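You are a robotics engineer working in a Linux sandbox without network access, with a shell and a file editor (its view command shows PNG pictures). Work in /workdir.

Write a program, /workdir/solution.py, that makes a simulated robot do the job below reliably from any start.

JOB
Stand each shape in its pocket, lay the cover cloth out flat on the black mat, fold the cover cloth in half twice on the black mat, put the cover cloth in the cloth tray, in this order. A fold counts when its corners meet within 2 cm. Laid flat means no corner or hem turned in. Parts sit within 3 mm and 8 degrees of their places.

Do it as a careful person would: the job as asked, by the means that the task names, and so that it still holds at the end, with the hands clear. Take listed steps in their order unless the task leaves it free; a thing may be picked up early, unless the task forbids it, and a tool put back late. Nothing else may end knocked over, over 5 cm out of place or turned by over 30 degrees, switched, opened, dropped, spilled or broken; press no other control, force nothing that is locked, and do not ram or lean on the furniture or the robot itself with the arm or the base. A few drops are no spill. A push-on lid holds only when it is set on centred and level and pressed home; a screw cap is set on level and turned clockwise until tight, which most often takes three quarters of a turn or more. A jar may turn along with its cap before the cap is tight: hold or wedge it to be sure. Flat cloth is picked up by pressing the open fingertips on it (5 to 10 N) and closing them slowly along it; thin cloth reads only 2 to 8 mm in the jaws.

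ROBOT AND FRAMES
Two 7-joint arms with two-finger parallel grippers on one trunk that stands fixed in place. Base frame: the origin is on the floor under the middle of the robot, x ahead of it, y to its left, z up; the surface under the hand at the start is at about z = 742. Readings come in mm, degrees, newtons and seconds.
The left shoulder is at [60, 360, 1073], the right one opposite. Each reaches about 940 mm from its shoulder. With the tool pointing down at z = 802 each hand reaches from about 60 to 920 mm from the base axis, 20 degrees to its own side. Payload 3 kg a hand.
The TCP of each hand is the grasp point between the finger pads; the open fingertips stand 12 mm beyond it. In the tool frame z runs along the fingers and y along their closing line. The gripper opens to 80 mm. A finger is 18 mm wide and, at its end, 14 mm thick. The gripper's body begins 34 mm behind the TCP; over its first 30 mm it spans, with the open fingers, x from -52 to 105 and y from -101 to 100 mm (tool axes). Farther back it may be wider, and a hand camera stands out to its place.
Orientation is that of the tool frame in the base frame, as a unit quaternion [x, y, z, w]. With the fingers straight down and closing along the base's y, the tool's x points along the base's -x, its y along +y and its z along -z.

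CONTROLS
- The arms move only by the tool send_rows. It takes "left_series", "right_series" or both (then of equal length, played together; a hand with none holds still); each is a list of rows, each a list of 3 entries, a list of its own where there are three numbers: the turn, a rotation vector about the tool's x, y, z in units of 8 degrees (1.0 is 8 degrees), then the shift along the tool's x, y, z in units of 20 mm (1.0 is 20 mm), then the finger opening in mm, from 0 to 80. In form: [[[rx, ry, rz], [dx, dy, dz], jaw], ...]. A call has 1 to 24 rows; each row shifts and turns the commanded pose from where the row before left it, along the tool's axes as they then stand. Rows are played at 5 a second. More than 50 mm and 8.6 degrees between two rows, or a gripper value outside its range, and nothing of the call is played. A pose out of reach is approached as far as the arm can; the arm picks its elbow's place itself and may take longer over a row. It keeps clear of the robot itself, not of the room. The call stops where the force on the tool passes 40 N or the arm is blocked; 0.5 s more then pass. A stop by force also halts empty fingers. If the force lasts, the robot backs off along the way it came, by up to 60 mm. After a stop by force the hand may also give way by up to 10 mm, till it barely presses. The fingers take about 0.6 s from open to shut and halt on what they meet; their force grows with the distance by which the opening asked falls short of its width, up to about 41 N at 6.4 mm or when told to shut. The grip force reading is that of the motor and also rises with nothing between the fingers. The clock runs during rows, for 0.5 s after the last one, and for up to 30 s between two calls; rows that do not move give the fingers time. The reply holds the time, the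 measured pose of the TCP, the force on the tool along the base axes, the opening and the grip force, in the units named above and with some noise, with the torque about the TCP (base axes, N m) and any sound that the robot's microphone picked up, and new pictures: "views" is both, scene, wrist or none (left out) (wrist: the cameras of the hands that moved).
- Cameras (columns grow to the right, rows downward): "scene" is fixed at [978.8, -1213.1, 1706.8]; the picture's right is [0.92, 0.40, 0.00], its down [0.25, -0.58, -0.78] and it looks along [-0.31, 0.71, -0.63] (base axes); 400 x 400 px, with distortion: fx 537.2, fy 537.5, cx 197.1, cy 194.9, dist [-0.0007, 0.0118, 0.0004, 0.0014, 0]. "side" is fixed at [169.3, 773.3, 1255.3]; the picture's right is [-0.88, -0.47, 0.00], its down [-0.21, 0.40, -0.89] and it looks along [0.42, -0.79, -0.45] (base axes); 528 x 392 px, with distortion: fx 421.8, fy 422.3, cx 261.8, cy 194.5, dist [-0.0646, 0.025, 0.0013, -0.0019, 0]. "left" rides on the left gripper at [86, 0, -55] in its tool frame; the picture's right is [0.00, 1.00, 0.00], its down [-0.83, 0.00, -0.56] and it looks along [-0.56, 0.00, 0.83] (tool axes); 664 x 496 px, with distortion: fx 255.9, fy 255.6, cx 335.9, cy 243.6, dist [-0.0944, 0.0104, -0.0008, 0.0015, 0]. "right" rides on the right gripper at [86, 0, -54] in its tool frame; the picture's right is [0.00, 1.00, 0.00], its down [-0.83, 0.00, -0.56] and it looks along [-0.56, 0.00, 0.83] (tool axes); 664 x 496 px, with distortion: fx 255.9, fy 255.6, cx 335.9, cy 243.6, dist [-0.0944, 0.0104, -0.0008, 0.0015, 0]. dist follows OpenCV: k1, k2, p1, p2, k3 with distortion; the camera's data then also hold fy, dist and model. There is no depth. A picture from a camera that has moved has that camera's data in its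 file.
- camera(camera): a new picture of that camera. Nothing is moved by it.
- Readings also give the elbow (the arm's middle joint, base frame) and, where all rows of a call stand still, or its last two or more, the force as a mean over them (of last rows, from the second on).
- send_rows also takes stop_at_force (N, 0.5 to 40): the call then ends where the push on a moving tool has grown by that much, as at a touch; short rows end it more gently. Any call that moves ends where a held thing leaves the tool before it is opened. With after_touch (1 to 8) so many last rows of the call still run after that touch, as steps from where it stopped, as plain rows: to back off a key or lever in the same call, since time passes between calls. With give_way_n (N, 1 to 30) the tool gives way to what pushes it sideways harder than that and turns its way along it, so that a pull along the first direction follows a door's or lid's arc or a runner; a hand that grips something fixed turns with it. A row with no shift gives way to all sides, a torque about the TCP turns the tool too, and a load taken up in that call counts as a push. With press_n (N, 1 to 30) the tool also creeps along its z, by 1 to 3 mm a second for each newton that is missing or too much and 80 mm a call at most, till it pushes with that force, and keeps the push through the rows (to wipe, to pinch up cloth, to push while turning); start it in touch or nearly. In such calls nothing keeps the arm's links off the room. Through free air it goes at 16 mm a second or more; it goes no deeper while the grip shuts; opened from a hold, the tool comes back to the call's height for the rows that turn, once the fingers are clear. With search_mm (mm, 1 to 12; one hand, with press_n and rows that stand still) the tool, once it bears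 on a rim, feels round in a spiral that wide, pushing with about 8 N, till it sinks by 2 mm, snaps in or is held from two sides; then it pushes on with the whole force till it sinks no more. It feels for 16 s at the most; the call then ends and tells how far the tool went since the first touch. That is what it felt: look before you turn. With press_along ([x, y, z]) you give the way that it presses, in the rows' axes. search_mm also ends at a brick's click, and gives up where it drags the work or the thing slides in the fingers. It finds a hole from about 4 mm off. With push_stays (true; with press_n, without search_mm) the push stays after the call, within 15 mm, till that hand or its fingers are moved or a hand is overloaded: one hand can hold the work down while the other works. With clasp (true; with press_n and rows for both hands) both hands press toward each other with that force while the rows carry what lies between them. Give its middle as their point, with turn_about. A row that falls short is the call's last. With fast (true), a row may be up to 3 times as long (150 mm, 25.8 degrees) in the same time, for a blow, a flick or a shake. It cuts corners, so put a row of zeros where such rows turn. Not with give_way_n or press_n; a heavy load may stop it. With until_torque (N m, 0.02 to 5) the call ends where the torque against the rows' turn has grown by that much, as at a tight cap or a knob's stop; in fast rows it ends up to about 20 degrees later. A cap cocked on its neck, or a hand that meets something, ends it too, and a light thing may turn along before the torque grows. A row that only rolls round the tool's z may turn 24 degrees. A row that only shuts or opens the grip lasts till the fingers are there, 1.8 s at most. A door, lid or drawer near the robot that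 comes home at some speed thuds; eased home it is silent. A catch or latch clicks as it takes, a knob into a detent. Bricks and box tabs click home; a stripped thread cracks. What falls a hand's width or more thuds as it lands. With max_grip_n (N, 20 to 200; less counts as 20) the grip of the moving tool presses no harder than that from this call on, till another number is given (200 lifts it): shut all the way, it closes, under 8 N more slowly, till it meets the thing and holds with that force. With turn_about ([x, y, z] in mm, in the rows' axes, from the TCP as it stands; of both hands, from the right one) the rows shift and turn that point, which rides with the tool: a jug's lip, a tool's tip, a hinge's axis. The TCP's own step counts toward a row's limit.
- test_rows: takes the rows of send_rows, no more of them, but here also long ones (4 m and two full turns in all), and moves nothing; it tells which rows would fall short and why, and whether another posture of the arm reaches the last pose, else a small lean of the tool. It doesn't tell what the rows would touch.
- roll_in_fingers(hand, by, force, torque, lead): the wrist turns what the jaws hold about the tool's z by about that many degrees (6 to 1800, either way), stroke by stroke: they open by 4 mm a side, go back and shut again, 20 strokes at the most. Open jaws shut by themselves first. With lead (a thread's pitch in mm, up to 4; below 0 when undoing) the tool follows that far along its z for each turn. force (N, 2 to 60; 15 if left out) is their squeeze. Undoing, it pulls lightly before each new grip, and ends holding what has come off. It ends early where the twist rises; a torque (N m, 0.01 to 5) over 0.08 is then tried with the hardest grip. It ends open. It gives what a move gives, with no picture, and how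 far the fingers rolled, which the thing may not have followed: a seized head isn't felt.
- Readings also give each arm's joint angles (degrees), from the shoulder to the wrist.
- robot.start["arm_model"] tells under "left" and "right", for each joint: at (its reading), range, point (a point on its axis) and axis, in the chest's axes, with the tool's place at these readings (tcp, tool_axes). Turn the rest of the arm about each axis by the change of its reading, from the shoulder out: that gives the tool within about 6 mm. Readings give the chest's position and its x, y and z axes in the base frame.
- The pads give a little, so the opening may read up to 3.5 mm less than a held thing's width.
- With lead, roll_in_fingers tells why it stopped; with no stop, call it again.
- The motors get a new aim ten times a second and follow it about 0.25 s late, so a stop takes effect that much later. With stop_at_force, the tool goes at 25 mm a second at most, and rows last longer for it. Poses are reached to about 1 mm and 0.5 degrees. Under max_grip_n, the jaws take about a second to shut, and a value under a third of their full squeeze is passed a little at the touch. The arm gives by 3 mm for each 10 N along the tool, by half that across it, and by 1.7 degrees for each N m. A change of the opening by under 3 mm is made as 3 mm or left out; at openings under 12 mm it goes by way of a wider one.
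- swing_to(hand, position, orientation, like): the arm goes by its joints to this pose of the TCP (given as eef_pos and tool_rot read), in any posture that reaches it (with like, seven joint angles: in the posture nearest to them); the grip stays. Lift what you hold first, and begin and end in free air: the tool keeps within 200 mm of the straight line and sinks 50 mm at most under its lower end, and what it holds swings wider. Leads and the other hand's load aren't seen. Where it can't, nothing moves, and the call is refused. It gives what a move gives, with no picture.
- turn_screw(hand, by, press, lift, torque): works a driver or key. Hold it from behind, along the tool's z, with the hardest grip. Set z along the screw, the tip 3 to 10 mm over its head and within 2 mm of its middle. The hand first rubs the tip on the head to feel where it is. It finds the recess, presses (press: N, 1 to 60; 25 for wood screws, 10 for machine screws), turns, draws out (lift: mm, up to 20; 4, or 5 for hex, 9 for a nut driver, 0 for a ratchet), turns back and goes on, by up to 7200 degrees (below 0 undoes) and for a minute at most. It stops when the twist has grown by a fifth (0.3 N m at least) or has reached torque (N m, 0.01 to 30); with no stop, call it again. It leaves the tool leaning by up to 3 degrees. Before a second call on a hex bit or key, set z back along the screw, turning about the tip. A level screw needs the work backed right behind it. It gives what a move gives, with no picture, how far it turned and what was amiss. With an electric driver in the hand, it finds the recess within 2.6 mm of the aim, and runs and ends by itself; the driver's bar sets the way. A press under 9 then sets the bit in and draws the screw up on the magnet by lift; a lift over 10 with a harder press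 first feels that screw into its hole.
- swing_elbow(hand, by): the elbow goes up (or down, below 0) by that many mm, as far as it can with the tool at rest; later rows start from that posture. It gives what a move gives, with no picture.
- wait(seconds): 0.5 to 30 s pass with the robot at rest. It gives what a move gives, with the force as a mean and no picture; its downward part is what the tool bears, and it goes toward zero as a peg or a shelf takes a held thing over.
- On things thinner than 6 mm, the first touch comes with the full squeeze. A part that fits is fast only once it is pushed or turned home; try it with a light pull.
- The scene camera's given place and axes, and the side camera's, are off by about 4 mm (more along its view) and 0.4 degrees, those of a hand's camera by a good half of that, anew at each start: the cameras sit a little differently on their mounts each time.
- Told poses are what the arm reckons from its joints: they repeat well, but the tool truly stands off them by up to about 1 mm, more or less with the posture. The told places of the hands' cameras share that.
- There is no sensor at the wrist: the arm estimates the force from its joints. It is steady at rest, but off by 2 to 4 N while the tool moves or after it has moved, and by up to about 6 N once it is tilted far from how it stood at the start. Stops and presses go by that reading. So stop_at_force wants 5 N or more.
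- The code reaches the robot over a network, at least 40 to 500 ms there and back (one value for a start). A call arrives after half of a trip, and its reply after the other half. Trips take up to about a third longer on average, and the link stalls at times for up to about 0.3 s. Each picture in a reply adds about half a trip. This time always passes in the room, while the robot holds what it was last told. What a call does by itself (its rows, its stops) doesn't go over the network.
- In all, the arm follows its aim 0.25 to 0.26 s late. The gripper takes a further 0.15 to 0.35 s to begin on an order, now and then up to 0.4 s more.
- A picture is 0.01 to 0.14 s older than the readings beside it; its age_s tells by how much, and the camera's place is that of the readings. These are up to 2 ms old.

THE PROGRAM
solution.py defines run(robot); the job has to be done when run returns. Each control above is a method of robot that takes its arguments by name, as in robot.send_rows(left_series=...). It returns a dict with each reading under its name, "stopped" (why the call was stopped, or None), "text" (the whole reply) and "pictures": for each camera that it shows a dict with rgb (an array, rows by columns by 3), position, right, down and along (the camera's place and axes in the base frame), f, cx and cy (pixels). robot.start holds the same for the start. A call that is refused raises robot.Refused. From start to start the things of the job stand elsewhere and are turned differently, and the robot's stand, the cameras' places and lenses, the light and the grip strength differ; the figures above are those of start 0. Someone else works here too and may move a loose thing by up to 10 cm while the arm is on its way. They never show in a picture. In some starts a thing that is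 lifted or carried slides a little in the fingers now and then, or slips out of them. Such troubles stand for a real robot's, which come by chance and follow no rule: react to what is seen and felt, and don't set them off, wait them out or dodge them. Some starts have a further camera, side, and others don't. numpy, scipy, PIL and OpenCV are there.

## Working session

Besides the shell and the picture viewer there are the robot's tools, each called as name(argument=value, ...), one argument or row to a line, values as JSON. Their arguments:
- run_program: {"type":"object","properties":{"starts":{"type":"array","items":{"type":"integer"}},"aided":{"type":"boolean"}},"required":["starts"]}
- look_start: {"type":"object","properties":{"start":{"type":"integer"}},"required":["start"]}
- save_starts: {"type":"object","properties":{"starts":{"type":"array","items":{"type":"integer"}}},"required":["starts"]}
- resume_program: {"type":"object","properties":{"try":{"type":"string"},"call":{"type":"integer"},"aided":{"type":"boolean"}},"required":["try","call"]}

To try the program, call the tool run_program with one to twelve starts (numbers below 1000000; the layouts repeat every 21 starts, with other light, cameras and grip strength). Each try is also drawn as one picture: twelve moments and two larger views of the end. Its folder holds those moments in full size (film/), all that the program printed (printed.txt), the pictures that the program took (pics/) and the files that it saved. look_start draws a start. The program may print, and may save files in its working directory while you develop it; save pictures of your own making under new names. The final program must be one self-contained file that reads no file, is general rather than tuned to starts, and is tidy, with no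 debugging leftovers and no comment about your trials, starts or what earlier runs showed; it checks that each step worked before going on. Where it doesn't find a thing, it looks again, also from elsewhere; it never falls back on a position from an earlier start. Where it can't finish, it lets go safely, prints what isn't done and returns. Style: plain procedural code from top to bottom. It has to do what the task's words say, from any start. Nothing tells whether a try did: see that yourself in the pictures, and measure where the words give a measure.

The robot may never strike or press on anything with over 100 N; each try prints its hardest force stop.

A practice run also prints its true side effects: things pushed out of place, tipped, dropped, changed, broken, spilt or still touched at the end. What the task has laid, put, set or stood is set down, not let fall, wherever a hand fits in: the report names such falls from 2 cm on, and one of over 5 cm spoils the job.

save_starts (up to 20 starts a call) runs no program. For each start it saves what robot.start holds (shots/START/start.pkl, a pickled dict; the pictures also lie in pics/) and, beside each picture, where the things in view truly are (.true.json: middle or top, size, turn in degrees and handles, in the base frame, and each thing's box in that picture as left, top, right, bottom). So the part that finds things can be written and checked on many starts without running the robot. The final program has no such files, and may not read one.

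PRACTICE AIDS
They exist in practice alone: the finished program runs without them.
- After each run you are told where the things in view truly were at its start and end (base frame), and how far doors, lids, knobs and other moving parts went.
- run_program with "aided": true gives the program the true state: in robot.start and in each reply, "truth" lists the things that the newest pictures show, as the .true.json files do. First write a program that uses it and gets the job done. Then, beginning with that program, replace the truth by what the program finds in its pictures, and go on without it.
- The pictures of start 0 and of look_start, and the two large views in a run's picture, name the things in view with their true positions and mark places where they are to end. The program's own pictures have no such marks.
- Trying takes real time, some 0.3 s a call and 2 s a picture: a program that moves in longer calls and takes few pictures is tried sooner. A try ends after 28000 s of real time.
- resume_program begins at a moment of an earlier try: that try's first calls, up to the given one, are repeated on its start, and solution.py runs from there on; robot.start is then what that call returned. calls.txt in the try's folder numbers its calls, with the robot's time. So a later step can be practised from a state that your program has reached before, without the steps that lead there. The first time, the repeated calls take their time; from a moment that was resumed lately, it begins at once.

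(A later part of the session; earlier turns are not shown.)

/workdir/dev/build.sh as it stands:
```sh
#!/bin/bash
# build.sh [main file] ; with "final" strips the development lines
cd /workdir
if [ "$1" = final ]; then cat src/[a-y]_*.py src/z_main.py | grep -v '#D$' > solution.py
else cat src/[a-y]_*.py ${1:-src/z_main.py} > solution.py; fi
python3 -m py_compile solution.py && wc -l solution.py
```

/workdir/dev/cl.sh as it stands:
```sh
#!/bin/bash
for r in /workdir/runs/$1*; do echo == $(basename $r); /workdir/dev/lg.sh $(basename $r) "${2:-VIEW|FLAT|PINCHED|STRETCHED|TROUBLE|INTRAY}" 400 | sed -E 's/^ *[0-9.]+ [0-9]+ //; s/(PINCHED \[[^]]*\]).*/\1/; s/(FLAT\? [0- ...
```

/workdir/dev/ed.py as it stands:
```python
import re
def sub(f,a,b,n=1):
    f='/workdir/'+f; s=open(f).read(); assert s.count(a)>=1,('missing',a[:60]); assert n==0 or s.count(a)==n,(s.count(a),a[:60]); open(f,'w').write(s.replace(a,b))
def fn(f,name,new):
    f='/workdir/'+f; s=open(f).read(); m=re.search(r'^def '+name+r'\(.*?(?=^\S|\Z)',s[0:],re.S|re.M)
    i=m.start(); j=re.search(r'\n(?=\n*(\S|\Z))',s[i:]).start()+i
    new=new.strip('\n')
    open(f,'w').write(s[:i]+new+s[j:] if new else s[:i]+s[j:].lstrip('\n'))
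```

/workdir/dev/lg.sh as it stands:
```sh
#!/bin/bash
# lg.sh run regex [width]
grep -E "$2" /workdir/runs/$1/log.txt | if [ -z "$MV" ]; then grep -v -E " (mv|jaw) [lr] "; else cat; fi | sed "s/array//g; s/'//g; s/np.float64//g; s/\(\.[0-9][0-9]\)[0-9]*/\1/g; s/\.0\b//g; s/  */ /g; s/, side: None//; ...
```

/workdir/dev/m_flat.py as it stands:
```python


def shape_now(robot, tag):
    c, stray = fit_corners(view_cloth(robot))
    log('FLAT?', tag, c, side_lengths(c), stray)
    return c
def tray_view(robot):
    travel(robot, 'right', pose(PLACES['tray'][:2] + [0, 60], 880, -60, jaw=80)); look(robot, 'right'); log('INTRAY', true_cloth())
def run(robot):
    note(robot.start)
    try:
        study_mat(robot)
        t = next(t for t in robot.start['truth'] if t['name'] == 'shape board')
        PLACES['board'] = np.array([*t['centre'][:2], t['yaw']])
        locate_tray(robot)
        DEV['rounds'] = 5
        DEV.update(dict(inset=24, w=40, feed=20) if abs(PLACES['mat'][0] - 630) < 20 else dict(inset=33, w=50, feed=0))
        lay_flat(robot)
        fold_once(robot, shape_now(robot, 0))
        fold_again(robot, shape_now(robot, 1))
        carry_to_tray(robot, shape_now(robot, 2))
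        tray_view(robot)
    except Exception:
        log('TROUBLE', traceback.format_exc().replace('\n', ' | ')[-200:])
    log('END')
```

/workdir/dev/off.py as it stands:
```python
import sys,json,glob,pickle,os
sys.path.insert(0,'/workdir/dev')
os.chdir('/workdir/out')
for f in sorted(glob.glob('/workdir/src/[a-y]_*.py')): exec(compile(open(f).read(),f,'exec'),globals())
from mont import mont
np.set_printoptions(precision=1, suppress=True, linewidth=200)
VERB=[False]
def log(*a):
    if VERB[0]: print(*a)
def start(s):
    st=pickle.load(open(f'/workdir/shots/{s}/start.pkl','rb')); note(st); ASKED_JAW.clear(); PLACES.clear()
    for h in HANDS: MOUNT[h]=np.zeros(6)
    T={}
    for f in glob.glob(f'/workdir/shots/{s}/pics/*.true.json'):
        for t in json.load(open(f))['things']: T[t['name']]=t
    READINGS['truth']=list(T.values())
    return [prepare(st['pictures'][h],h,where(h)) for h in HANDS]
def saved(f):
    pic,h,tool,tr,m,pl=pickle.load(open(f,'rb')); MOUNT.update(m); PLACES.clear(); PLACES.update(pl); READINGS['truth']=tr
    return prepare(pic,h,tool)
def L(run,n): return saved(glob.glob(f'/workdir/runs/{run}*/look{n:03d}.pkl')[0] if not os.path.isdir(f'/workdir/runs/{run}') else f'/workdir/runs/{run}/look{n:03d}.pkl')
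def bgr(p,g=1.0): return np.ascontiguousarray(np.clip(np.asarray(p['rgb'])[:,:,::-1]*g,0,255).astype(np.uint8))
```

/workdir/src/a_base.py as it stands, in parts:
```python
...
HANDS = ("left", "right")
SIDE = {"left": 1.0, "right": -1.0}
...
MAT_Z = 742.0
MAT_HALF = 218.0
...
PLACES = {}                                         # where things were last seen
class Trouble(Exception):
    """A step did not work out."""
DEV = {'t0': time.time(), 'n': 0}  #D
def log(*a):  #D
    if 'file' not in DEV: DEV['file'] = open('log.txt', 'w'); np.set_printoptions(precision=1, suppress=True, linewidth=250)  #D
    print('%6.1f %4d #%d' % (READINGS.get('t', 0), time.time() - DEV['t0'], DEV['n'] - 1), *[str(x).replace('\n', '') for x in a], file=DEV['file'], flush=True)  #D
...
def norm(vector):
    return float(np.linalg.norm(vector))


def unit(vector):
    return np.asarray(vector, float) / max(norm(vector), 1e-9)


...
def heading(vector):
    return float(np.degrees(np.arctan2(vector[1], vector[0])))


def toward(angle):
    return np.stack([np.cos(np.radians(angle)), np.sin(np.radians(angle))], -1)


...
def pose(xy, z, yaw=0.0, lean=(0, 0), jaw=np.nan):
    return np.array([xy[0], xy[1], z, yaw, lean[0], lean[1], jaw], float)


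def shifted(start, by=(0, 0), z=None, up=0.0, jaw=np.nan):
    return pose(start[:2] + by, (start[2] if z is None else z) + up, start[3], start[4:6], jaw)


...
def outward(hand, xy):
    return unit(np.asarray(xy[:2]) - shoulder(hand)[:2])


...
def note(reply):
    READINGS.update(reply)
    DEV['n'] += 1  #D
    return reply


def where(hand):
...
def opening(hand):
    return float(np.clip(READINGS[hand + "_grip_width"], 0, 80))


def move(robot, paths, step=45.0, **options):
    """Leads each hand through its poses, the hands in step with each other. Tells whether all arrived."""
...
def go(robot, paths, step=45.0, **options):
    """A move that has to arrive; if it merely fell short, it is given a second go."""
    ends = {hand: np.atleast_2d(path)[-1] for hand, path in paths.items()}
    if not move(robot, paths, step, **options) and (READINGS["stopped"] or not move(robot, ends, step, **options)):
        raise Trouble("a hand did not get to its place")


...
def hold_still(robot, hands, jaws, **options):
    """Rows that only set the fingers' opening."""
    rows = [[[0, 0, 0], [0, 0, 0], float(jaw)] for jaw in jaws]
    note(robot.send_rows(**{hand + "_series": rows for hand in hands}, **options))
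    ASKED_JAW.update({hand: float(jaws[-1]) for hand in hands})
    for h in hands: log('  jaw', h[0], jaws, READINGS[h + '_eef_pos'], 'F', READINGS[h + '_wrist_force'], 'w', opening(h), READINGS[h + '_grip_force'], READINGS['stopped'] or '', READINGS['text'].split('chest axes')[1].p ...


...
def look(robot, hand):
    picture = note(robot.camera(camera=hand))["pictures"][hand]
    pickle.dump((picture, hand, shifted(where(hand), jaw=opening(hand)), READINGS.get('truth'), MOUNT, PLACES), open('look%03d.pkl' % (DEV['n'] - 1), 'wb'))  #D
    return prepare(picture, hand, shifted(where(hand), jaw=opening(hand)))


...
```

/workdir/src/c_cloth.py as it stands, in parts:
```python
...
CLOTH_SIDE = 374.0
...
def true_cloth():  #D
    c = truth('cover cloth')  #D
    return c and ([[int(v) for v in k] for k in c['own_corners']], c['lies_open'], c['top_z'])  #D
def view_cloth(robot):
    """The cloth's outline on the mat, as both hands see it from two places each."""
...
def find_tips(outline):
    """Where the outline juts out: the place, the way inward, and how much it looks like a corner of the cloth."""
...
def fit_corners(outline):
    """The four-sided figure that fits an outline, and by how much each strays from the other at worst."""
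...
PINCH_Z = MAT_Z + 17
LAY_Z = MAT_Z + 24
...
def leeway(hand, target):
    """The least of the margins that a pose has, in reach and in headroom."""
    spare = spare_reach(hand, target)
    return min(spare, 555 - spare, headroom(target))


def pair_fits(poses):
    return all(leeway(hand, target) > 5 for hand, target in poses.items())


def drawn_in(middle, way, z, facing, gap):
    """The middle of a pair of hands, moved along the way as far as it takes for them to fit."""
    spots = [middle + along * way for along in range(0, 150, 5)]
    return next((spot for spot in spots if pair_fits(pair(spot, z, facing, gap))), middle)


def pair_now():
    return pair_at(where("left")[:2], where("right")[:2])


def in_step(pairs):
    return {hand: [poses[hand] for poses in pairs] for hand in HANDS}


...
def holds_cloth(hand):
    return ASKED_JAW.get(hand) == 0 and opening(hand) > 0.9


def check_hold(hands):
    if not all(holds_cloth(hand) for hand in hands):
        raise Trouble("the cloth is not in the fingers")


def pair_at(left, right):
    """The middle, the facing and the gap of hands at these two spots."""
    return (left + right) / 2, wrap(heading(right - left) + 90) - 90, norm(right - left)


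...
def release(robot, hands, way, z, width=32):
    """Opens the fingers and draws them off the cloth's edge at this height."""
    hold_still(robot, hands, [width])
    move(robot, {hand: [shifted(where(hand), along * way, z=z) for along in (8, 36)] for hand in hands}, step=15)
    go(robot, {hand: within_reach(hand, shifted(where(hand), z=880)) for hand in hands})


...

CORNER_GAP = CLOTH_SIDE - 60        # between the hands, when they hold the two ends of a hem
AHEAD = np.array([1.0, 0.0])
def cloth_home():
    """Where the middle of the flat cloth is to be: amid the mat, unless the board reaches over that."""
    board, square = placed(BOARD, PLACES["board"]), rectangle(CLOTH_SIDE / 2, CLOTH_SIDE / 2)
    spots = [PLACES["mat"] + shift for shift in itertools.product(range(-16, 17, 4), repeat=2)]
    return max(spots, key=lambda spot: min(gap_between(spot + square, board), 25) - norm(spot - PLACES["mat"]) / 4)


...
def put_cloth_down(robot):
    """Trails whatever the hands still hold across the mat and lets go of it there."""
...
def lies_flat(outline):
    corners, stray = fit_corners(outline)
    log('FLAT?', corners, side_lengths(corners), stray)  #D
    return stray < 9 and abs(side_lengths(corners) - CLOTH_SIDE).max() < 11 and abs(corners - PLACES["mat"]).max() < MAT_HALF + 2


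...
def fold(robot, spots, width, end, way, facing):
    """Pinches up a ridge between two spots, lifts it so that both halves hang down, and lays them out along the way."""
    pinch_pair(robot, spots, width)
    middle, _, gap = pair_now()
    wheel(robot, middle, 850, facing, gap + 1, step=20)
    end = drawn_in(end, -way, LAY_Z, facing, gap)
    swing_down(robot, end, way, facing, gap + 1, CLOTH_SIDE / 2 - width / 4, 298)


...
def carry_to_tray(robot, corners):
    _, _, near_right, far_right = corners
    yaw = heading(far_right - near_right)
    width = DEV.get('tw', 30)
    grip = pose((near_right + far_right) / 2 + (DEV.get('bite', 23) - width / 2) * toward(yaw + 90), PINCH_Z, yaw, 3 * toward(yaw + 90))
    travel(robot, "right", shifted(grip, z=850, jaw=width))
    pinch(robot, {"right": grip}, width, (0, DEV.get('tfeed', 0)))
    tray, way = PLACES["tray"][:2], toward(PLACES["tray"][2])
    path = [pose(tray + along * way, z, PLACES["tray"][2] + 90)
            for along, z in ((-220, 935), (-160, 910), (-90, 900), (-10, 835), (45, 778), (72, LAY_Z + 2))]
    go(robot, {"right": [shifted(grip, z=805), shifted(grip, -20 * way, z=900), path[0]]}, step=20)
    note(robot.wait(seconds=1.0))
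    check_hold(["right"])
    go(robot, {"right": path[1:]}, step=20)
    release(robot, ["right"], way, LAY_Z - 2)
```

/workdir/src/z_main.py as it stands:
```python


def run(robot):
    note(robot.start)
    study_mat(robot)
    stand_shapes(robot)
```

View /workdir/out/m1.png

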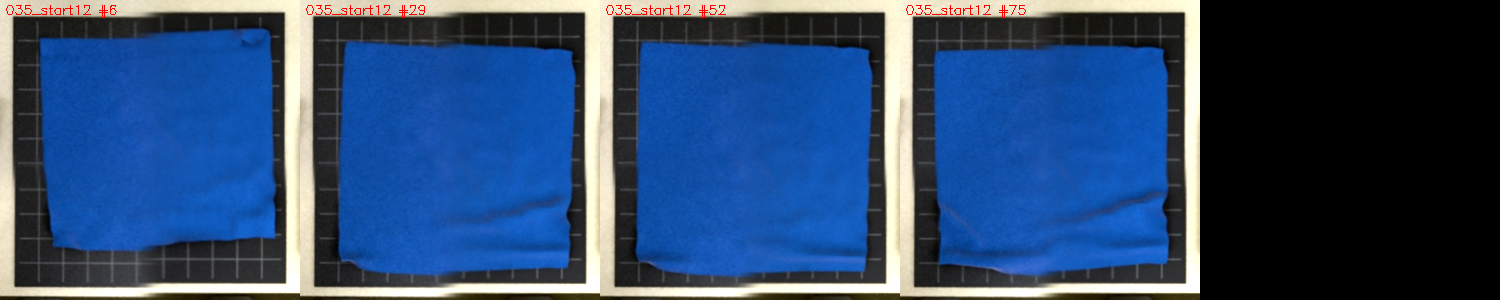

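```bash
cd /workdir && dev/cl.sh 035; grep -n -A12 "^def unpinch" runs/035_start12/solution.py; MV=1 dev/lg.sh 038_start12 "#([7-9]|1[0-9]) " 150 | grep -v -E " (mv|jaw) r " | head -16
```

```text
== 035_start12
#6 VIEW ([[484,-272,743 793,-249,756 784,104,746 477,87,743]],0.9,757) FLAT? [336. 359.2 322.2 366.2] 20.86 P [4.6,1.9] gap 346.30
#29 VIEW ([[437,-259,744 783,-271,751 808,95,743 454,106,743]],0.96,759) FLAT? [367.2 368.1 340.5 365.2] 24.74 P [6.1,1.9] gap 345.80
#52 VIEW ([[430,-254,744 785,-266,751 807,102,743 456,111,743]],0.96,758) FLAT? [365.4 366.7 347.4 365.2] 22.53 P [3.8,3] gap 344.90
#75 VIEW ([[444,-258,744 786,-258,751 792,112,743 460,106,743]],0.94,761) FLAT? [345.6 360.7 339.3 366.9] 11.80 
1296:def unpinch(robot, way):
1297-    """Sets the pinched ridge down upright and lets it spread."""
1298-    move(robot, {hand: shifted(where(hand), -DEV.get('back', 8) * way, z=PINCH_Z - 1) for hand in HANDS}, step=10)
1299-    hold_still(robot, HANDS, [30, 60])
1300-    lift_clear(robot, HANDS)
1301-
1302-
1303-def swing_down(robot, end, way, facing, gap, hanging, run):
1304-    """Swings the hanging cloth out, then trails it back along the way while sinking, so that it lands stretched out."""
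1305-    z = MAT_Z + hanging + 22
1306-    turn = drawn_in(end - run * way, z, facing, gap)
1307-    far = pair(turn, z, facing, gap)
1308-    start = {hand: shifted(far[hand], 49 * round(np.sqrt(hanging) / 4.6) * way) for hand in HANDS}
 138.4 15 #7 mv l [488, 72, 880, -42, 0, 0, 44] err [ 0.1 0.4 0.5 0. -0.1 0. ] F [0.5, -0.3, -0.7] w 44.1 0 q [32, 12, 2, 134, -1, 33, -8] 
 139.5 16 #8 mv l [488, 72, 799, -42, 0, 0, 44] err [-0.4 -0.3 1.2 -0.1 -0.1 0. ] F [0.3, -0.2, 0.3] w 44.1 0 q [32, 24, 2, 133, -2, 23, -7] 
 141.5 21 #9 mv l [488, 72, 759, -42, 0, 0, 44] err [-0.9 0.1 -0.5 -0.1 -0.1 -0.1] F [-0.2, -0.2, 0.2] w 44.1 0.1 q [32, 30, 2, 132, -2, 18, -6] 
 143.4 27 #10 jaw l [44, 44, 44, 44, 44, 44] [487.2, 71.8, 755.9] F [0, 0.8, 7.2] w 44.1 0.2 
 146.7 38 #11 mv l [487, 72, 756, -42, 0, 0, 14] err [ 0.6 -0.4 0.1 -0. 0.2 -0.3] F [0.2, -0.5, 9.1] w 14.1 0.6 q [32, 31, 2, 132, -2, 17, -6] 
 148.4 46 #12 jaw l [0] [487.9, 71.2, 756] F [-0.4, -0.8, 9.2] w 0 22.9 
 148.4 46 #12 PINCHED [0, 2.3] ([[480, -266, 761], [782, -249, 755], [774, 105, 747], [469, 88, 744]], 0.82, 763)
 149.8 51 #13 mv l [488, 72, 799, -42, 0, 0, 54] err [-1.1 1.1 -4. -0.1 -0.3 0.4] F [0.4, -1, -0.9] w 54 0.1 q [32, 24, 2, 133, -2, 23, -6] 
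 151.1 56 #14 mv l [488, 72, 759, -42, 0, 0, 54] err [ 0.1 0.5 0.1 -0.1 0.1 0.1] F [1.5, -0.8, 0.7] w 54 0 q [32, 30, 1, 132, -3, 18, -6] 
 153 63 #15 jaw l [54, 54, 54, 54, 54, 54] [488.1, 72.1, 755.9] F [-0.2, 0.6, 7.9] w 54 0.1 
 155.4 71 #16 mv l [488, 72, 756, -42, 0, 0, 14] err [-0.5 -2.1 0.2 -0.3 0.2 -0.2] F [-0.5, -3.9, 7.5] w 14.1 4.2 q [32, 31, 2, 132, -3, 17, -6] 
 157 77 #17 jaw l [0] [487.8, 69.7, 756.6] F [1.1, -4.6, 8.6] w 8 27.3 
 157 77 #17 PINCHED [8, 2.3] ([[480, -265, 761], [781, -247, 755], [765, 107, 747], [473, 79, 742]], 0.81, 763)
 159 86 #19 mv l [488, 70, 880, -47, 0, 0, 0] err [ 0.3 0.2 -4.6 0.4 -0. 0.3] F [0.9, -4.8, -0.8] w 2.3 11.3 q [30, 13, 4, 134, -2, 33, -11] 
```

```bash
cd /workdir && sed -n '/^def choose_hem/,/^def stretch/p;/^def lay_flat/,/^def [a-z_]*(robot, /p' runs/034_start3/solution.py | head -70; python3 dev/v1.py 034 2.2 6
```

```text
def choose_hem(outline):
    """Spots for the left and the right hand, at the two tips that are likeliest to be the ends of one hem."""
    choices = []
    for left, right in itertools.permutations(find_tips(outline), 2):
        length, facing = norm(right[0] - left[0]), wrap(heading(right[0] - left[0]) + 90) - 90
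        if length < 130 or abs(facing + 90) > 100:
            continue
        axes = toward(np.array([facing, facing + 90]))
        spots = [tip + np.clip(axes @ inward * [17, 38], -27, 27) @ axes for tip, inward, _ in (left, right)]
        across = (outline - left[0]) @ axes[1]
        merit = left[2] + right[2] + min(length, CLOTH_SIDE) / 5 - min(max(length - CLOTH_SIDE - 12, 0), 50)
        merit -= min(across.max(), -across.min(), 80) / 2 + (left[0][0] + right[0][0]) / 30
        if pair_fits(pair(np.mean(spots, 0), PINCH_Z - 5, facing, norm(spots[1] - spots[0]))):
            if min(spots[0][0], spots[1][0]) > PLACES["mat"][0] - MAT_HALF + 5:
                choices.append((merit, spots))
    if not choices:
        raise Trouble("the cloth offers no hold for both hands")
    log('CHOSE', *max(choices, key=lambda choice: choice[0]))  #D
    return max(choices, key=lambda choice: choice[0])[1]


def stretch(robot):
def lay_flat(robot):
    """Spreads the cloth by two tips, over and over, until it lies on the mat as a full square.

    Held by anything but the ends of a hem, it is laid with its free edge toward the robot, where that edge's
    corners can be got at next.
    """
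    drawn_home = False
    for _ in range(DEV.get('rounds', 12)):
        try:
            outline = view_cloth(robot)
            if lies_flat(outline):
                return
            pinch_pair(robot, *choose_hem(outline), 40)
            gap = stretch(robot)
            drawn_home = abs(gap - CORNER_GAP) < 20 and not drawn_home
            way = -AHEAD if drawn_home else AHEAD
            hanging = CLOTH_SIDE - 20
            swing_down(robot, cloth_home() + (CLOTH_SIDE / 2 - 27) * way, way, -90, gap, hanging, hanging + 20 * drawn_home)
        except Trouble as trouble:
            print("Starting over with the cloth:", trouble)
            log('TROUBLE', trouble)  #D
            put_cloth_down(robot)
    raise Trouble("the cloth does not lie flat")


def run(robot):
    note(robot.start)
    try:
        study_mat(robot)
        t = next(t for t in robot.start['truth'] if t['name'] == 'shape board')
        PLACES['board'] = np.array([*t['centre'][:2], t['yaw']])
        locate_tray(robot)
        DEV['rounds'] = 5
        lay_flat(robot)
    except Exception:
        log('TROUBLE', traceback.format_exc().replace('\n', ' | '))
    log('END')
```

View /workdir/out/m1.png

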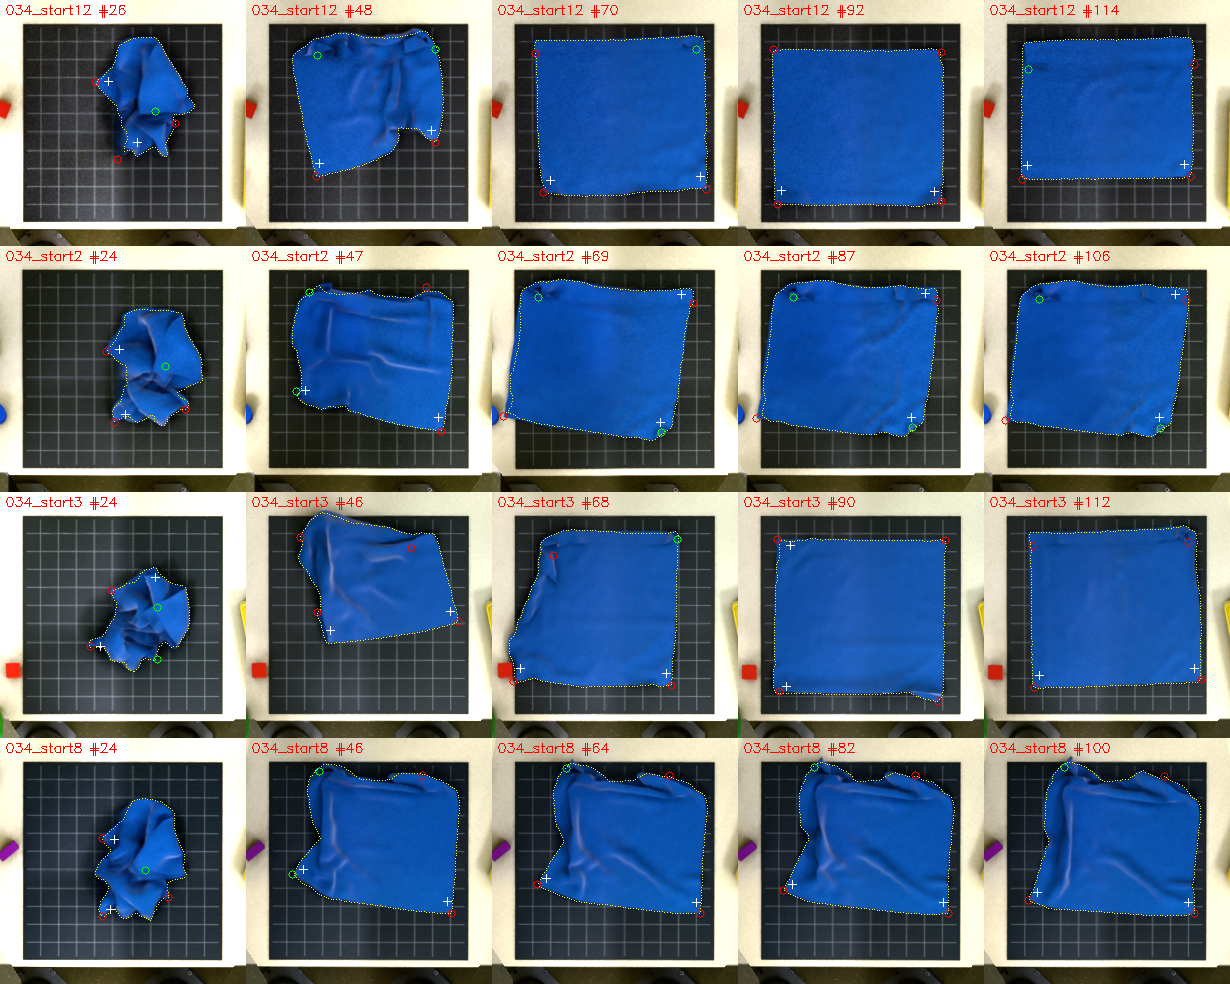

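```bash
cd /workdir && cp src/c_cloth.py dev/c_cloth_splay.py && cat > /tmp/p.py <<'EOF'
exec(open('/workdir/dev/ed.py').read())
f='src/c_cloth.py'
fn(f,'pair','''
def pair(middle, z, facing, gap, jaw=np.nan):
    """Poses in which the hands face each other, the left one along that heading.

    They lean as far as it takes to keep the wrists apart, to reach, and to stay clear of what stands about;
    down on the mat only so that both fingertips stay level.
    """
    most_tilt = float(np.clip((gap - 140 - 125 * toward(facing)[0] ** 2) / 7, -20, 24))
    tilts = sorted({min(tilt, most_tilt) for tilt in range(-20, 25, 4)}, key=abs)
    poses = {}
    for hand in HANDS:
        yaw = facing + 90 - 90 * SIDE[hand]
        spot = middle - gap / 2 * toward(yaw)
        options = [pose(spot, z, yaw, lean * outward(hand, spot) - tilt * toward(yaw), jaw)
                   for lean in range(0, 31 if z > PINCH_Z else 1, 5) for tilt in tilts]
        poses[hand] = next((option for option in options if leeway(hand, option) > 10), None)
        if poses[hand] is None:
            poses[hand] = max(options, key=lambda option: leeway(hand, option))
    return poses
''')
fn(f,'wheel','''
def wheel(robot, middle, z, facing, gap, jaw=np.nan, step=45.0):
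    """Takes the hands to a new pair of poses, turning them round each other."""
    from_middle, from_facing, from_gap = pair_now()
    states = np.linspace([*from_middle, where("left")[2], from_facing, from_gap], [*middle, z, facing, gap],
                         int(abs(facing - from_facing) / 30) + 2)
    go(robot, in_step([pair(state[:2], *state[2:], jaw) for state in states[1:]]), step)
''')
fn(f,'pinch','''
def press(robot, targets, jaw, force):
    """Sets the fingertips on the cloth."""
    go(robot, {hand: [shifted(target, z=PINCH_Z + height, jaw=jaw) for height in (45, 15, 4, 0)] for hand, target in targets.items()})
    hold_still(robot, targets, [jaw] * 5, press_n=force)


def pinch(robot, targets, width):
    """Presses the open fingertips on the cloth and closes them along it. A hand that gets nothing tries again, wider."""
    missing = targets
    for jaw in (width, width + 10, width + 20):
        press(robot, missing, jaw, 8)
        hold_still(robot, missing, [*np.linspace(jaw, 14, DEV.get('steps', 4))[1:], 0])
        log('PINCHED', [opening(h) for h in targets], true_cloth())  #D
        missing = {hand: target for hand, target in targets.items() if not holds_cloth(hand)}
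        if not missing:
            break
    check_hold(targets)
''')
fn(f,'pinch_pair','''
def pinch_pair(robot, spots, width):
    middle, facing, gap = pair_at(*spots)
    wheel(robot, middle, 880, facing, gap, width)
    pinch(robot, pair(middle, PINCH_Z - 3, facing, gap), width)
''')
fn(f,'swing_down','''
def swing_down(robot, end, way, facing, gap, hanging, run):
    """Swings the hanging cloth out, then trails it back along the way while sinking, so that it lands stretched out."""
    z = MAT_Z + hanging + 22
    turn = drawn_in(end - run * way, way, z, facing, gap)
    far = pair(turn, z, facing, gap)
    go(robot, {hand: shifted(far[hand], 49 * round(np.sqrt(hanging) / 4.6) * way) for hand in HANDS}, step=25)
    note(robot.wait(seconds=1.5))
    check_hold(HANDS)
    last = drawn_in(end, -way, LAY_Z, facing, gap)
    heights = [LAY_Z + (z - LAY_Z) * norm(last - end) / run] * (norm(last - end) > 10) + [LAY_Z]
    log('SWING', turn, last, end, gap, true_cloth())  #D
    go(robot, in_step([far] + [pair(last, height, facing, gap) for height in heights]), step=49.5)
''')
fn(f,'choose_hem','''
def choose_hem(outline):
    """Spots for the left and the right hand, at the two tips that are likeliest to be the ends of one hem."""
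    choices = []
    for left, right in itertools.permutations(find_tips(outline), 2):
        _, facing, length = pair_at(left[0], right[0])
        axes = toward(np.array([facing, facing + 90]))
        spots = [tip + np.clip(axes @ inward * [17, 38], -27, 27) @ axes for tip, inward, _ in (left, right)]
        if length < 150 or abs(facing + 90) > 100 or min(spots[0][0], spots[1][0]) < PLACES["mat"][0] - MAT_HALF + 5:
            continue
        across = (outline - left[0]) @ axes[1]
        merit = left[2] + right[2] + min(length, CLOTH_SIDE) / 5 - min(max(length - CLOTH_SIDE - 12, 0), 50)
        choices.append((merit - min(across.max(), -across.min(), 80) / 2 - (left[0][0] + right[0][0]) / 20, spots))
    for merit, spots in sorted(choices, key=lambda choice: -choice[0]):
        middle, facing, gap = pair_at(*spots)
        if pair_fits(pair(middle, PINCH_Z - 3, facing, gap)):
            log('CHOSE', merit, spots)  #D
            return spots
    raise Trouble("the cloth offers no hold for both hands")
''')
fn(f,'stretch','''
def stretch(robot):
    """Lifts the cloth off the mat and parts the hands till it is taut. Gives the gap at which it just hangs straight."""
    middle, facing, gap = pair_now()
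    wheel(robot, drawn_in(middle, -AHEAD, 880, facing, gap), 880, facing, gap, step=30)
    middle = np.array([min(PLACES["mat"][0], 600), PLACES["mat"][1]])
    wheel(robot, middle, 1130, -90, gap, step=35)
    check_hold(HANDS)
    move(robot, pair(middle, 1130, -90, CLOTH_SIDE * np.sqrt(2)), step=20, stop_at_force=5)
    gap = pair_now()[2] - 7
    log('STRETCHED', gap)  #D
    go(robot, pair(middle, 1130, -90, gap))
    check_hold(HANDS)
    return gap


def set_hem_down(robot):
    """Stands the pinched ridge on the mat, with the hem outward, and lets go of it."""
    move(robot, {hand: shifted(where(hand), 8 * AHEAD, z=PINCH_Z) for hand in HANDS}, step=10)
    hold_still(robot, HANDS, [50])
    go(robot, {hand: shifted(where(hand), z=830) for hand in HANDS})
    if DEV.get('looks'): look(robot, 'left'); look(robot, 'right')  #D


def pull_smooth(robot, outline):
    """Draws the near hem outward under the fingertips, so that ridges come out of the cloth."""
    far_left, near_left, near_right, far_right = fit_corners(outline)[0]
    across = unit(far_right - far_left)
    way = toward(heading(across) - 90)
    spots, pulls = [], {}
    for hand, far, near in (("left", far_left, near_left), ("right", far_right, near_right)):
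        hem = outline[np.linalg.norm(outline - near - 22 * SIDE[hand] * across, axis=1).argmin()]
        spots.append(hem - 4 * way)
        pulls[hand] = (CLOTH_SIDE + 12 - (hem - far) @ way) * way - SIDE[hand] * (CLOTH_SIDE - norm(near_right - near_left)) / 2 * across
    middle, facing, gap = pair_at(*spots)
    log('PULL', spots, pulls)  #D
    wheel(robot, middle, 840, facing, gap, 1)
    press(robot, pair(middle, PINCH_Z - 3, facing, gap), 1, 5)
    move(robot, {hand: shifted(where(hand), pulls[hand]) for hand in HANDS}, step=7, press_n=5)
    go(robot, {hand: shifted(where(hand), z=830) for hand in HANDS})
    if DEV.get('looks'): look(robot, 'left'); look(robot, 'right')  #D
''')
fn(f,'lay_flat','''
def lay_flat(robot):
    """Spreads the cloth by two tips, over and over, until it lies on the mat as a full square.

    Held by anything but the ends of a hem, it is laid with its free edge toward the robot, where that edge's
    corners can be got at next.
    """
    homeward = 0
    outline = view_cloth(robot)
    for _ in range(DEV.get('rounds', 12)):
        try:
            pinch_pair(robot, choose_hem(outline), 40)
            gap = stretch(robot)
            homeward = (homeward + 1) % 3 * (abs(gap - CORNER_GAP) < 20)
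            hanging = CLOTH_SIDE - 20
            if homeward:
                swing_down(robot, cloth_home() - (CLOTH_SIDE / 2 - 32) * AHEAD, -AHEAD, -90, gap, hanging, hanging + 30)
                set_hem_down(robot)
                outline = view_cloth(robot)
                if not lies_flat(outline) and fit_corners(outline)[1] < 35:
                    pull_smooth(robot, outline)
                    outline = view_cloth(robot)
                if lies_flat(outline):
                    return
                continue
            swing_down(robot, cloth_home() + (CLOTH_SIDE / 2 - 27) * AHEAD, AHEAD, -90, gap, hanging, hanging)
            release(robot, HANDS, AHEAD, LAY_Z + 6)
        except Trouble as trouble:
            print("Starting over with the cloth:", trouble)
            log('TROUBLE', trouble)  #D
            put_cloth_down(robot)
        outline = view_cloth(robot)
    raise Trouble("the cloth does not lie flat")
''')
sub(f,'CORNER_GAP = CLOTH_SIDE - 60 ','CORNER_GAP = CLOTH_SIDE - 32 ')
sub(f,", width, (0, DEV.get('tfeed', 0)))",", width)")
sub('dev/m_flat.py',"        DEV.update(dict(inset=24, w=40, feed=20) if abs(PLACES['mat'][0] - 630) < 20 else dict(inset=33, w=50, feed=0))\n","        DEV['looks'] = 1\n")
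EOF
python3 /tmp/p.py && dev/build.sh dev/m_flat.py
```

```text
1512 solution.py
```

run_program(
  starts=[12,3,8,2],
  aided=true,
)

```text
start 12: the program ran to its end; ended at 268 s after 145 calls; force stops 0; side effects: none; picture: runs/039_start12/film.png
truly, at the start (base frame, mm): shape board middle [723.0, 368.0, 750.0], turned -94.0 degrees; square prism middle [664.0, 194.0, 762.0], turned -112.0 degrees; thick cylinder middle [456.0, 492.0, 758.0], turned 112.0 degrees; hexagonal prism middle [541.0, 353.0, 761.0], turned -157.0 degrees; triangular prism middle [478.0, 427.0, 760.0], turned -163.0 degrees; thin cylinder middle [482.0, 224.0, 765.0], turned 75.0 degrees; flat slab middle [540.0, 251.0, 758.0], turned 104.0 degrees; diamond prism middle [560.0, 483.0, 760.0], turned 147.0 degrees; oval prism middle [482.0, 332.0, 759.0], turned -173.0 degrees; cover cloth middle [667.0, -122.0, 763.0], its own corners [[551.0, -58.0, 749.0], [630.0, -185.0, 744.0], [656.0, -141.0, 796.0], [719.0, -9.0, 743.0]], 26% lying open; black mat top [630.0, -70.0, 742.0], turned -90.0 degrees; cloth tray top [557.0, -464.0, 744.0], turned -91.0 degrees; cloth tray middle [557.0, -464.0, 757.0], turned -91.0 degrees
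truly, at the end (base frame, mm): shape board middle [723.0, 368.0, 750.0], turned -94.0 degrees; square prism middle [664.0, 194.0, 762.0], turned -112.0 degrees; thick cylinder middle [456.0, 492.0, 758.0], turned 112.0 degrees; hexagonal prism middle [541.0, 353.0, 761.0], turned -157.0 degrees; triangular prism middle [478.0, 427.0, 760.0], turned -163.0 degrees; thin cylinder middle [482.0, 224.0, 765.0], turned 75.0 degrees; flat slab middle [540.0, 251.0, 758.0], turned 104.0 degrees; diamond prism middle [560.0, 483.0, 760.0], turned 147.0 degrees; oval prism middle [482.0, 332.0, 759.0], turned -173.0 degrees; cover cloth middle [509.0, -31.0, 745.0], its own corners [[582.0, 143.0, 745.0], [747.0, -80.0, 743.0], [427.0, -270.0, 743.0], [399.0, 85.0, 742.0]], 71% lying open; black mat top [630.0, -70.0, 742.0], turned -90.0 degrees; cloth tray top [557.0, -464.0, 744.0], turned -91.0 degrees; cloth tray middle [557.0, -464.0, 757.0], turned -91.0 degrees
Starting over with the cloth: the cloth is not in the fingers

start 3: the program ran to its end; ended at 259 s after 152 calls; force stops 1, the hardest at 40 N; side effects: none; picture: runs/039_start3/film.png
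truly, at the start (base frame, mm): shape board middle [800.0, 294.0, 750.0], turned -6.0 degrees; square prism middle [454.0, 169.0, 762.0], turned 92.0 degrees; thick cylinder middle [556.0, 293.0, 758.0], turned -72.0 degrees; hexagonal prism middle [573.0, 365.0, 761.0], turned -162.0 degrees; triangular prism middle [355.0, 214.0, 760.0], turned 18.0 degrees; thin cylinder middle [444.0, 274.0, 765.0], turned 112.0 degrees; flat slab middle [420.0, 372.0, 758.0], turned -19.0 degrees; diamond prism middle [483.0, 380.0, 760.0], turned -74.0 degrees; oval prism middle [499.0, 452.0, 759.0], turned 85.0 degrees; cover cloth middle [560.0, -111.0, 763.0], its own corners [[511.0, 2.0, 743.0], [482.0, -145.0, 758.0], [596.0, -145.0, 792.0], [633.0, -44.0, 743.0]], 23% lying open; black mat top [580.0, -70.0, 742.0], turned -90.0 degrees; cloth tray top [510.0, -473.0, 744.0], turned -79.0 degrees; cloth tray middle [510.0, -473.0, 757.0], turned -79.0 degrees
truly, at the end (base frame, mm): shape board middle [800.0, 294.0, 750.0], turned -6.0 degrees; square prism middle [454.0, 169.0, 762.0], turned 92.0 degrees; thick cylinder middle [556.0, 293.0, 758.0], turned -72.0 degrees; hexagonal prism middle [573.0, 365.0, 761.0], turned -162.0 degrees; triangular prism middle [355.0, 214.0, 760.0], turned 18.0 degrees; thin cylinder middle [444.0, 274.0, 765.0], turned 112.0 degrees; flat slab middle [420.0, 372.0, 758.0], turned -19.0 degrees; diamond prism middle [483.0, 380.0, 760.0], turned -74.0 degrees; oval prism middle [499.0, 452.0, 759.0], turned 85.0 degrees; cover cloth middle [597.0, -73.0, 745.0], its own corners [[757.0, 111.0, 745.0], [426.0, 99.0, 764.0], [418.0, -262.0, 743.0], [770.0, -246.0, 743.0]], 88% lying open; black mat top [580.0, -70.0, 742.0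], turned -90.0 degrees; cloth tray top [510.0, -473.0, 744.0], turned -79.0 degrees; cloth tray middle [510.0, -473.0, 757.0], turned -79.0 degrees
Starting over with the cloth: the cloth is not in the fingers

start 8: the program ran to its end; ended at 245 s after 127 calls; force stops 2, the hardest at 40 N; side effects: none; picture: runs/039_start8/film.png
truly, at the start (base frame, mm): shape board middle [824.0, 298.0, 750.0], turned 67.0 degrees; square prism middle [544.0, 244.0, 762.0], turned 107.0 degrees; thick cylinder middle [461.0, 216.0, 758.0], turned -148.0 degrees; hexagonal prism middle [640.0, 214.0, 761.0], turned -103.0 degrees; triangular prism middle [573.0, 420.0, 760.0], turned -45.0 degrees; thin cylinder middle [559.0, 331.0, 765.0], turned -17.0 degrees; flat slab middle [654.0, 131.0, 758.0], turned 39.0 degrees; diamond prism middle [498.0, 327.0, 760.0], turned 123.0 degrees; oval prism middle [427.0, 444.0, 759.0], turned -33.0 degrees; cover cloth middle [614.0, -155.0, 762.0], its own corners [[509.0, -75.0, 744.0], [550.0, -220.0, 743.0], [609.0, -170.0, 782.0], [681.0, -75.0, 744.0]], 27% lying open; black mat top [630.0, -120.0, 742.0], turned -90.0 degrees; cloth tray top [665.0, -544.0, 744.0], turned -110.0 degrees; cloth tray middle [665.0, -544.0, 757.0], turned -110.0 degrees
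truly, at the end (base frame, mm): shape board middle [824.0, 298.0, 750.0], turned 67.0 degrees; square prism middle [544.0, 244.0, 762.0], turned 107.0 degrees; thick cylinder middle [461.0, 216.0, 758.0], turned -148.0 degrees; hexagonal prism middle [640.0, 214.0, 761.0], turned -103.0 degrees; triangular prism middle [573.0, 420.0, 760.0], turned -45.0 degrees; thin cylinder middle [559.0, 331.0, 765.0], turned -17.0 degrees; flat slab middle [657.0, 135.0, 758.0], turned 41.0 degrees; diamond prism middle [498.0, 327.0, 760.0], turned 123.0 degrees; oval prism middle [427.0, 444.0, 759.0], turned -33.0 degrees; cover cloth middle [714.0, -85.0, 747.0], its own corners [[641.0, 135.0, 741.0], [672.0, 1.0, 743.0], [794.0, -329.0, 747.0], [552.0, -162.0, 743.0]], 61% lying open; black mat top [630.0, -120.0, 742.0], turned -90.0 degrees; cloth tray top [665.0, -544.0, 744.0], turned -110.0 degrees; cloth tray middle [665.0, -544.0, 757.0], turned -110.0 degrees
Starting over with the cloth: a hand did not get to its place
Starting over with the cloth: a hand did not get to its place

start 2: the program ran to its end; ended at 249 s after 155 calls; force stops 0; side effects: none; picture: runs/039_start2/film.png
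truly, at the start (base frame, mm): shape board middle [736.0, 241.0, 750.0], turned 104.0 degrees; square prism middle [538.0, 293.0, 762.0], turned 84.0 degrees; thick cylinder middle [577.0, 105.0, 758.0], turned 131.0 degrees; hexagonal prism middle [581.0, 240.0, 761.0], turned -102.0 degrees; triangular prism middle [580.0, 401.0, 760.0], turned 83.0 degrees; thin cylinder middle [590.0, 313.0, 765.0], turned -20.0 degrees; flat slab middle [589.0, 178.0, 758.0], turned -120.0 degrees; diamond prism middle [480.0, 333.0, 760.0], turned 120.0 degrees; oval prism middle [517.0, 395.0, 759.0], turned 76.0 degrees; cover cloth middle [670.0, -238.0, 763.0], its own corners [[564.0, -150.0, 746.0], [592.0, -306.0, 743.0], [686.0, -263.0, 796.0], [719.0, -133.0, 745.0]], 29% lying open; black mat top [680.0, -170.0, 742.0], turned -90.0 degrees; cloth tray top [675.0, -579.0, 744.0], turned -98.0 degrees; cloth tray middle [675.0, -579.0, 757.0], turned -98.0 degrees
truly, at the end (base frame, mm): shape board middle [736.0, 241.0, 750.0], turned 104.0 degrees; square prism middle [538.0, 293.0, 762.0], turned 84.0 degrees; thick cylinder middle [577.0, 105.0, 758.0], turned 131.0 degrees; hexagonal prism middle [581.0, 240.0, 761.0], turned -102.0 degrees; triangular prism middle [580.0, 401.0, 760.0], turned 83.0 degrees; thin cylinder middle [590.0, 313.0, 765.0], turned -20.0 degrees; flat slab middle [589.0, 178.0, 758.0], turned -120.0 degrees; diamond prism middle [480.0, 333.0, 760.0], turned 120.0 degrees; oval prism middle [517.0, 395.0, 759.0], turned 76.0 degrees; cover cloth middle [636.0, -175.0, 744.0], its own corners [[816.0, 7.0, 756.0], [462.0, -14.0, 743.0], [448.0, -352.0, 742.0], [813.0, -345.0, 743.0]], 92% lying open; black mat top [680.0, -170.0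, 742.0], turned -90.0 degrees; cloth tray top [675.0, -579.0, 744.0], turned -98.0 degrees; cloth tray middle [675.0, -579.0, 757.0], turned -98.0 degrees
```

```bash
cd /workdir; dev/cl.sh 039 "VIEW|FLAT|PINCHED|STRETCHED|TROUBLE|PULL|passed 40|over 40" | sed -E 's/\(\[\[[^]]*\]\],/(/'; python3 dev/v1.py 039 2.6 8
```

```text
== 039_start12
#26 VIEW (0.26,814) P [3,4.2] gap 364.00
#46 VIEW (0.48,780) P [4.2,4.6] gap 347.00
#68 VIEW (0.54,783) FLAT? [377.2 282.3 226.8 394. ] 69.13 FLAT? [377.2 282.3 226.8 394. ] 69.13 P [4.9,3.8] gap 399.40
#88 VIEW (0.47,776) P [3.8,3] gap 358.30 #96 TROUBLE the cloth is not in the fingers
#110 VIEW (0.28,795) P [3.8,2.3] gap 334.00
#132 VIEW (0.68,772) FLAT? [217.9 353.9 362.9 320.7] 13.89 #132 PULL [([467.8,77.3]),([ 451.8,-232.7])] {left: ([-151.6,-49.8]),right: ([-23.5,-20.2])}
#145 VIEW (0.71,771) FLAT? [225.4 357.4 367.5 322.6] 15.27 #145 TROUBLE n run | lay_flat(robot) | ~~~~~~~~^^^^^^^ | File "solution.py",line 1442,in lay_flat | raise Trouble("the cloth does not lie flat") | <run_path>.Trouble: the cloth does not lie flat |  
== 039_start2
#24 VIEW (0.29,807) P [6.2,4] gap 226.70
#45 VIEW (0.5,781) P [4,3.5] gap 278.20
#65 VIEW (0.74,771) P [1.8,2.2] gap 331.70
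#87 VIEW (0.86,764) FLAT? [335.7 368.2 313.9 363.9] 17.92 #87 PULL [([540.3,-24.5]),([ 521.8,-338.4])] {left: ([-59.1,10.1]),right: ([-79.2,6.8])}
#100 VIEW (0.9,755) FLAT? [344.3 370.3 334.1 362.5] 16.73 P [2.2,1.8] gap 362.30
#120 VIEW (0.8,762) P [2,2.4] gap 336.90
#142 VIEW (0.89,767) FLAT? [345.6 364.9 326.8 369.8] 15.02 #142 PULL [([505.7,-17.8]),([ 527.2,-336.3])] {left: ([-34.4,5. ]),right: ([-60.4,-3.7])}
#155 VIEW (0.92,758) FLAT? [343.3 368.6 346.2 366.1] 16.48 #155 TROUBLE n run | lay_flat(robot) | ~~~~~~~~^^^^^^^ | File "solution.py",line 1442,in lay_flat | raise Trouble("the cloth does not lie flat") | <run_path>.Trouble: the cloth does not lie flat |  
== 039_start3
#24 VIEW (0.23,804) P [2.3,2.6] gap 264.9
#44 VIEW (0.57,780) P [1.8,1.8] gap 339.60
#66 VIEW (0.87,759) FLAT? [342.9 370.7 328.3 362.8] 12.46 #66 PULL [([414.3,96.2]),([ 425.3,-228.9])] {left: ([-44. ,2.6]),right: ([-62.1,-0.3])}
#79 VIEW (0.88,758) FLAT? [339.9 373.8 335.2 359.5] 5.64 P [20.5,20] #85 TROUBLE the cloth is not in the fingers
#97 VIEW (0.87,764) P [2.1,1.8] gap 348.50
#119 VIEW (0.8,771) FLAT? [309. 375.5 294.9 363.7] 8.58 #119 PULL [([410.3,98.6]),([ 420.3,-233. ])] {left: ([-70.2,0.5]),right: ([-86.4,2.4])}
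#132 VIEW (0.83,770) FLAT? [339.2 373.1 290.9 365.2] 16.57 P [1.8,1.8] gap 343.50
#152 VIEW (0.88,772) #152 TROUBLE n run | lay_flat(robot) | ~~~~~~~~^^^^^^^ | File "solution.py",line 1442,in lay_flat | raise Trouble("the cloth does not lie flat") | <run_path>.Trouble: the cloth does not lie flat |  
== 039_start8
#24 VIEW (0.27,810) P [3.1,4.2] gap 195.20
#44 VIEW (0.59,792) P [4.2,2.1] gap 343.30
#66 VIEW (0.76,771) FLAT? [238.7 391. 374.8 341.6] 31.60 #66 PULL [([476.8,67.5]),([ 442.8,-278.4])] {left: ([-135.6,-41.2]),right: ([-29.2,1.8])}
#79 VIEW (0.8,770) FLAT? [245.1 378.9 372.8 366.7] 29.40 P [1.8,2.1] gap 379.50
#99 VIEW (0.6,774) #101 TROUBLE a hand did not get to its place
#113 VIEW (0.61,774) #115 TROUBLE a hand did not get to its place
#127 VIEW (0.61,774) #127 TROUBLE n run | lay_flat(robot) | ~~~~~~~~^^^^^^^ | File "solution.py",line 1442,in lay_flat | raise Trouble("the cloth does not lie flat") | <run_path>.Trouble: the cloth does not lie flat |  
```

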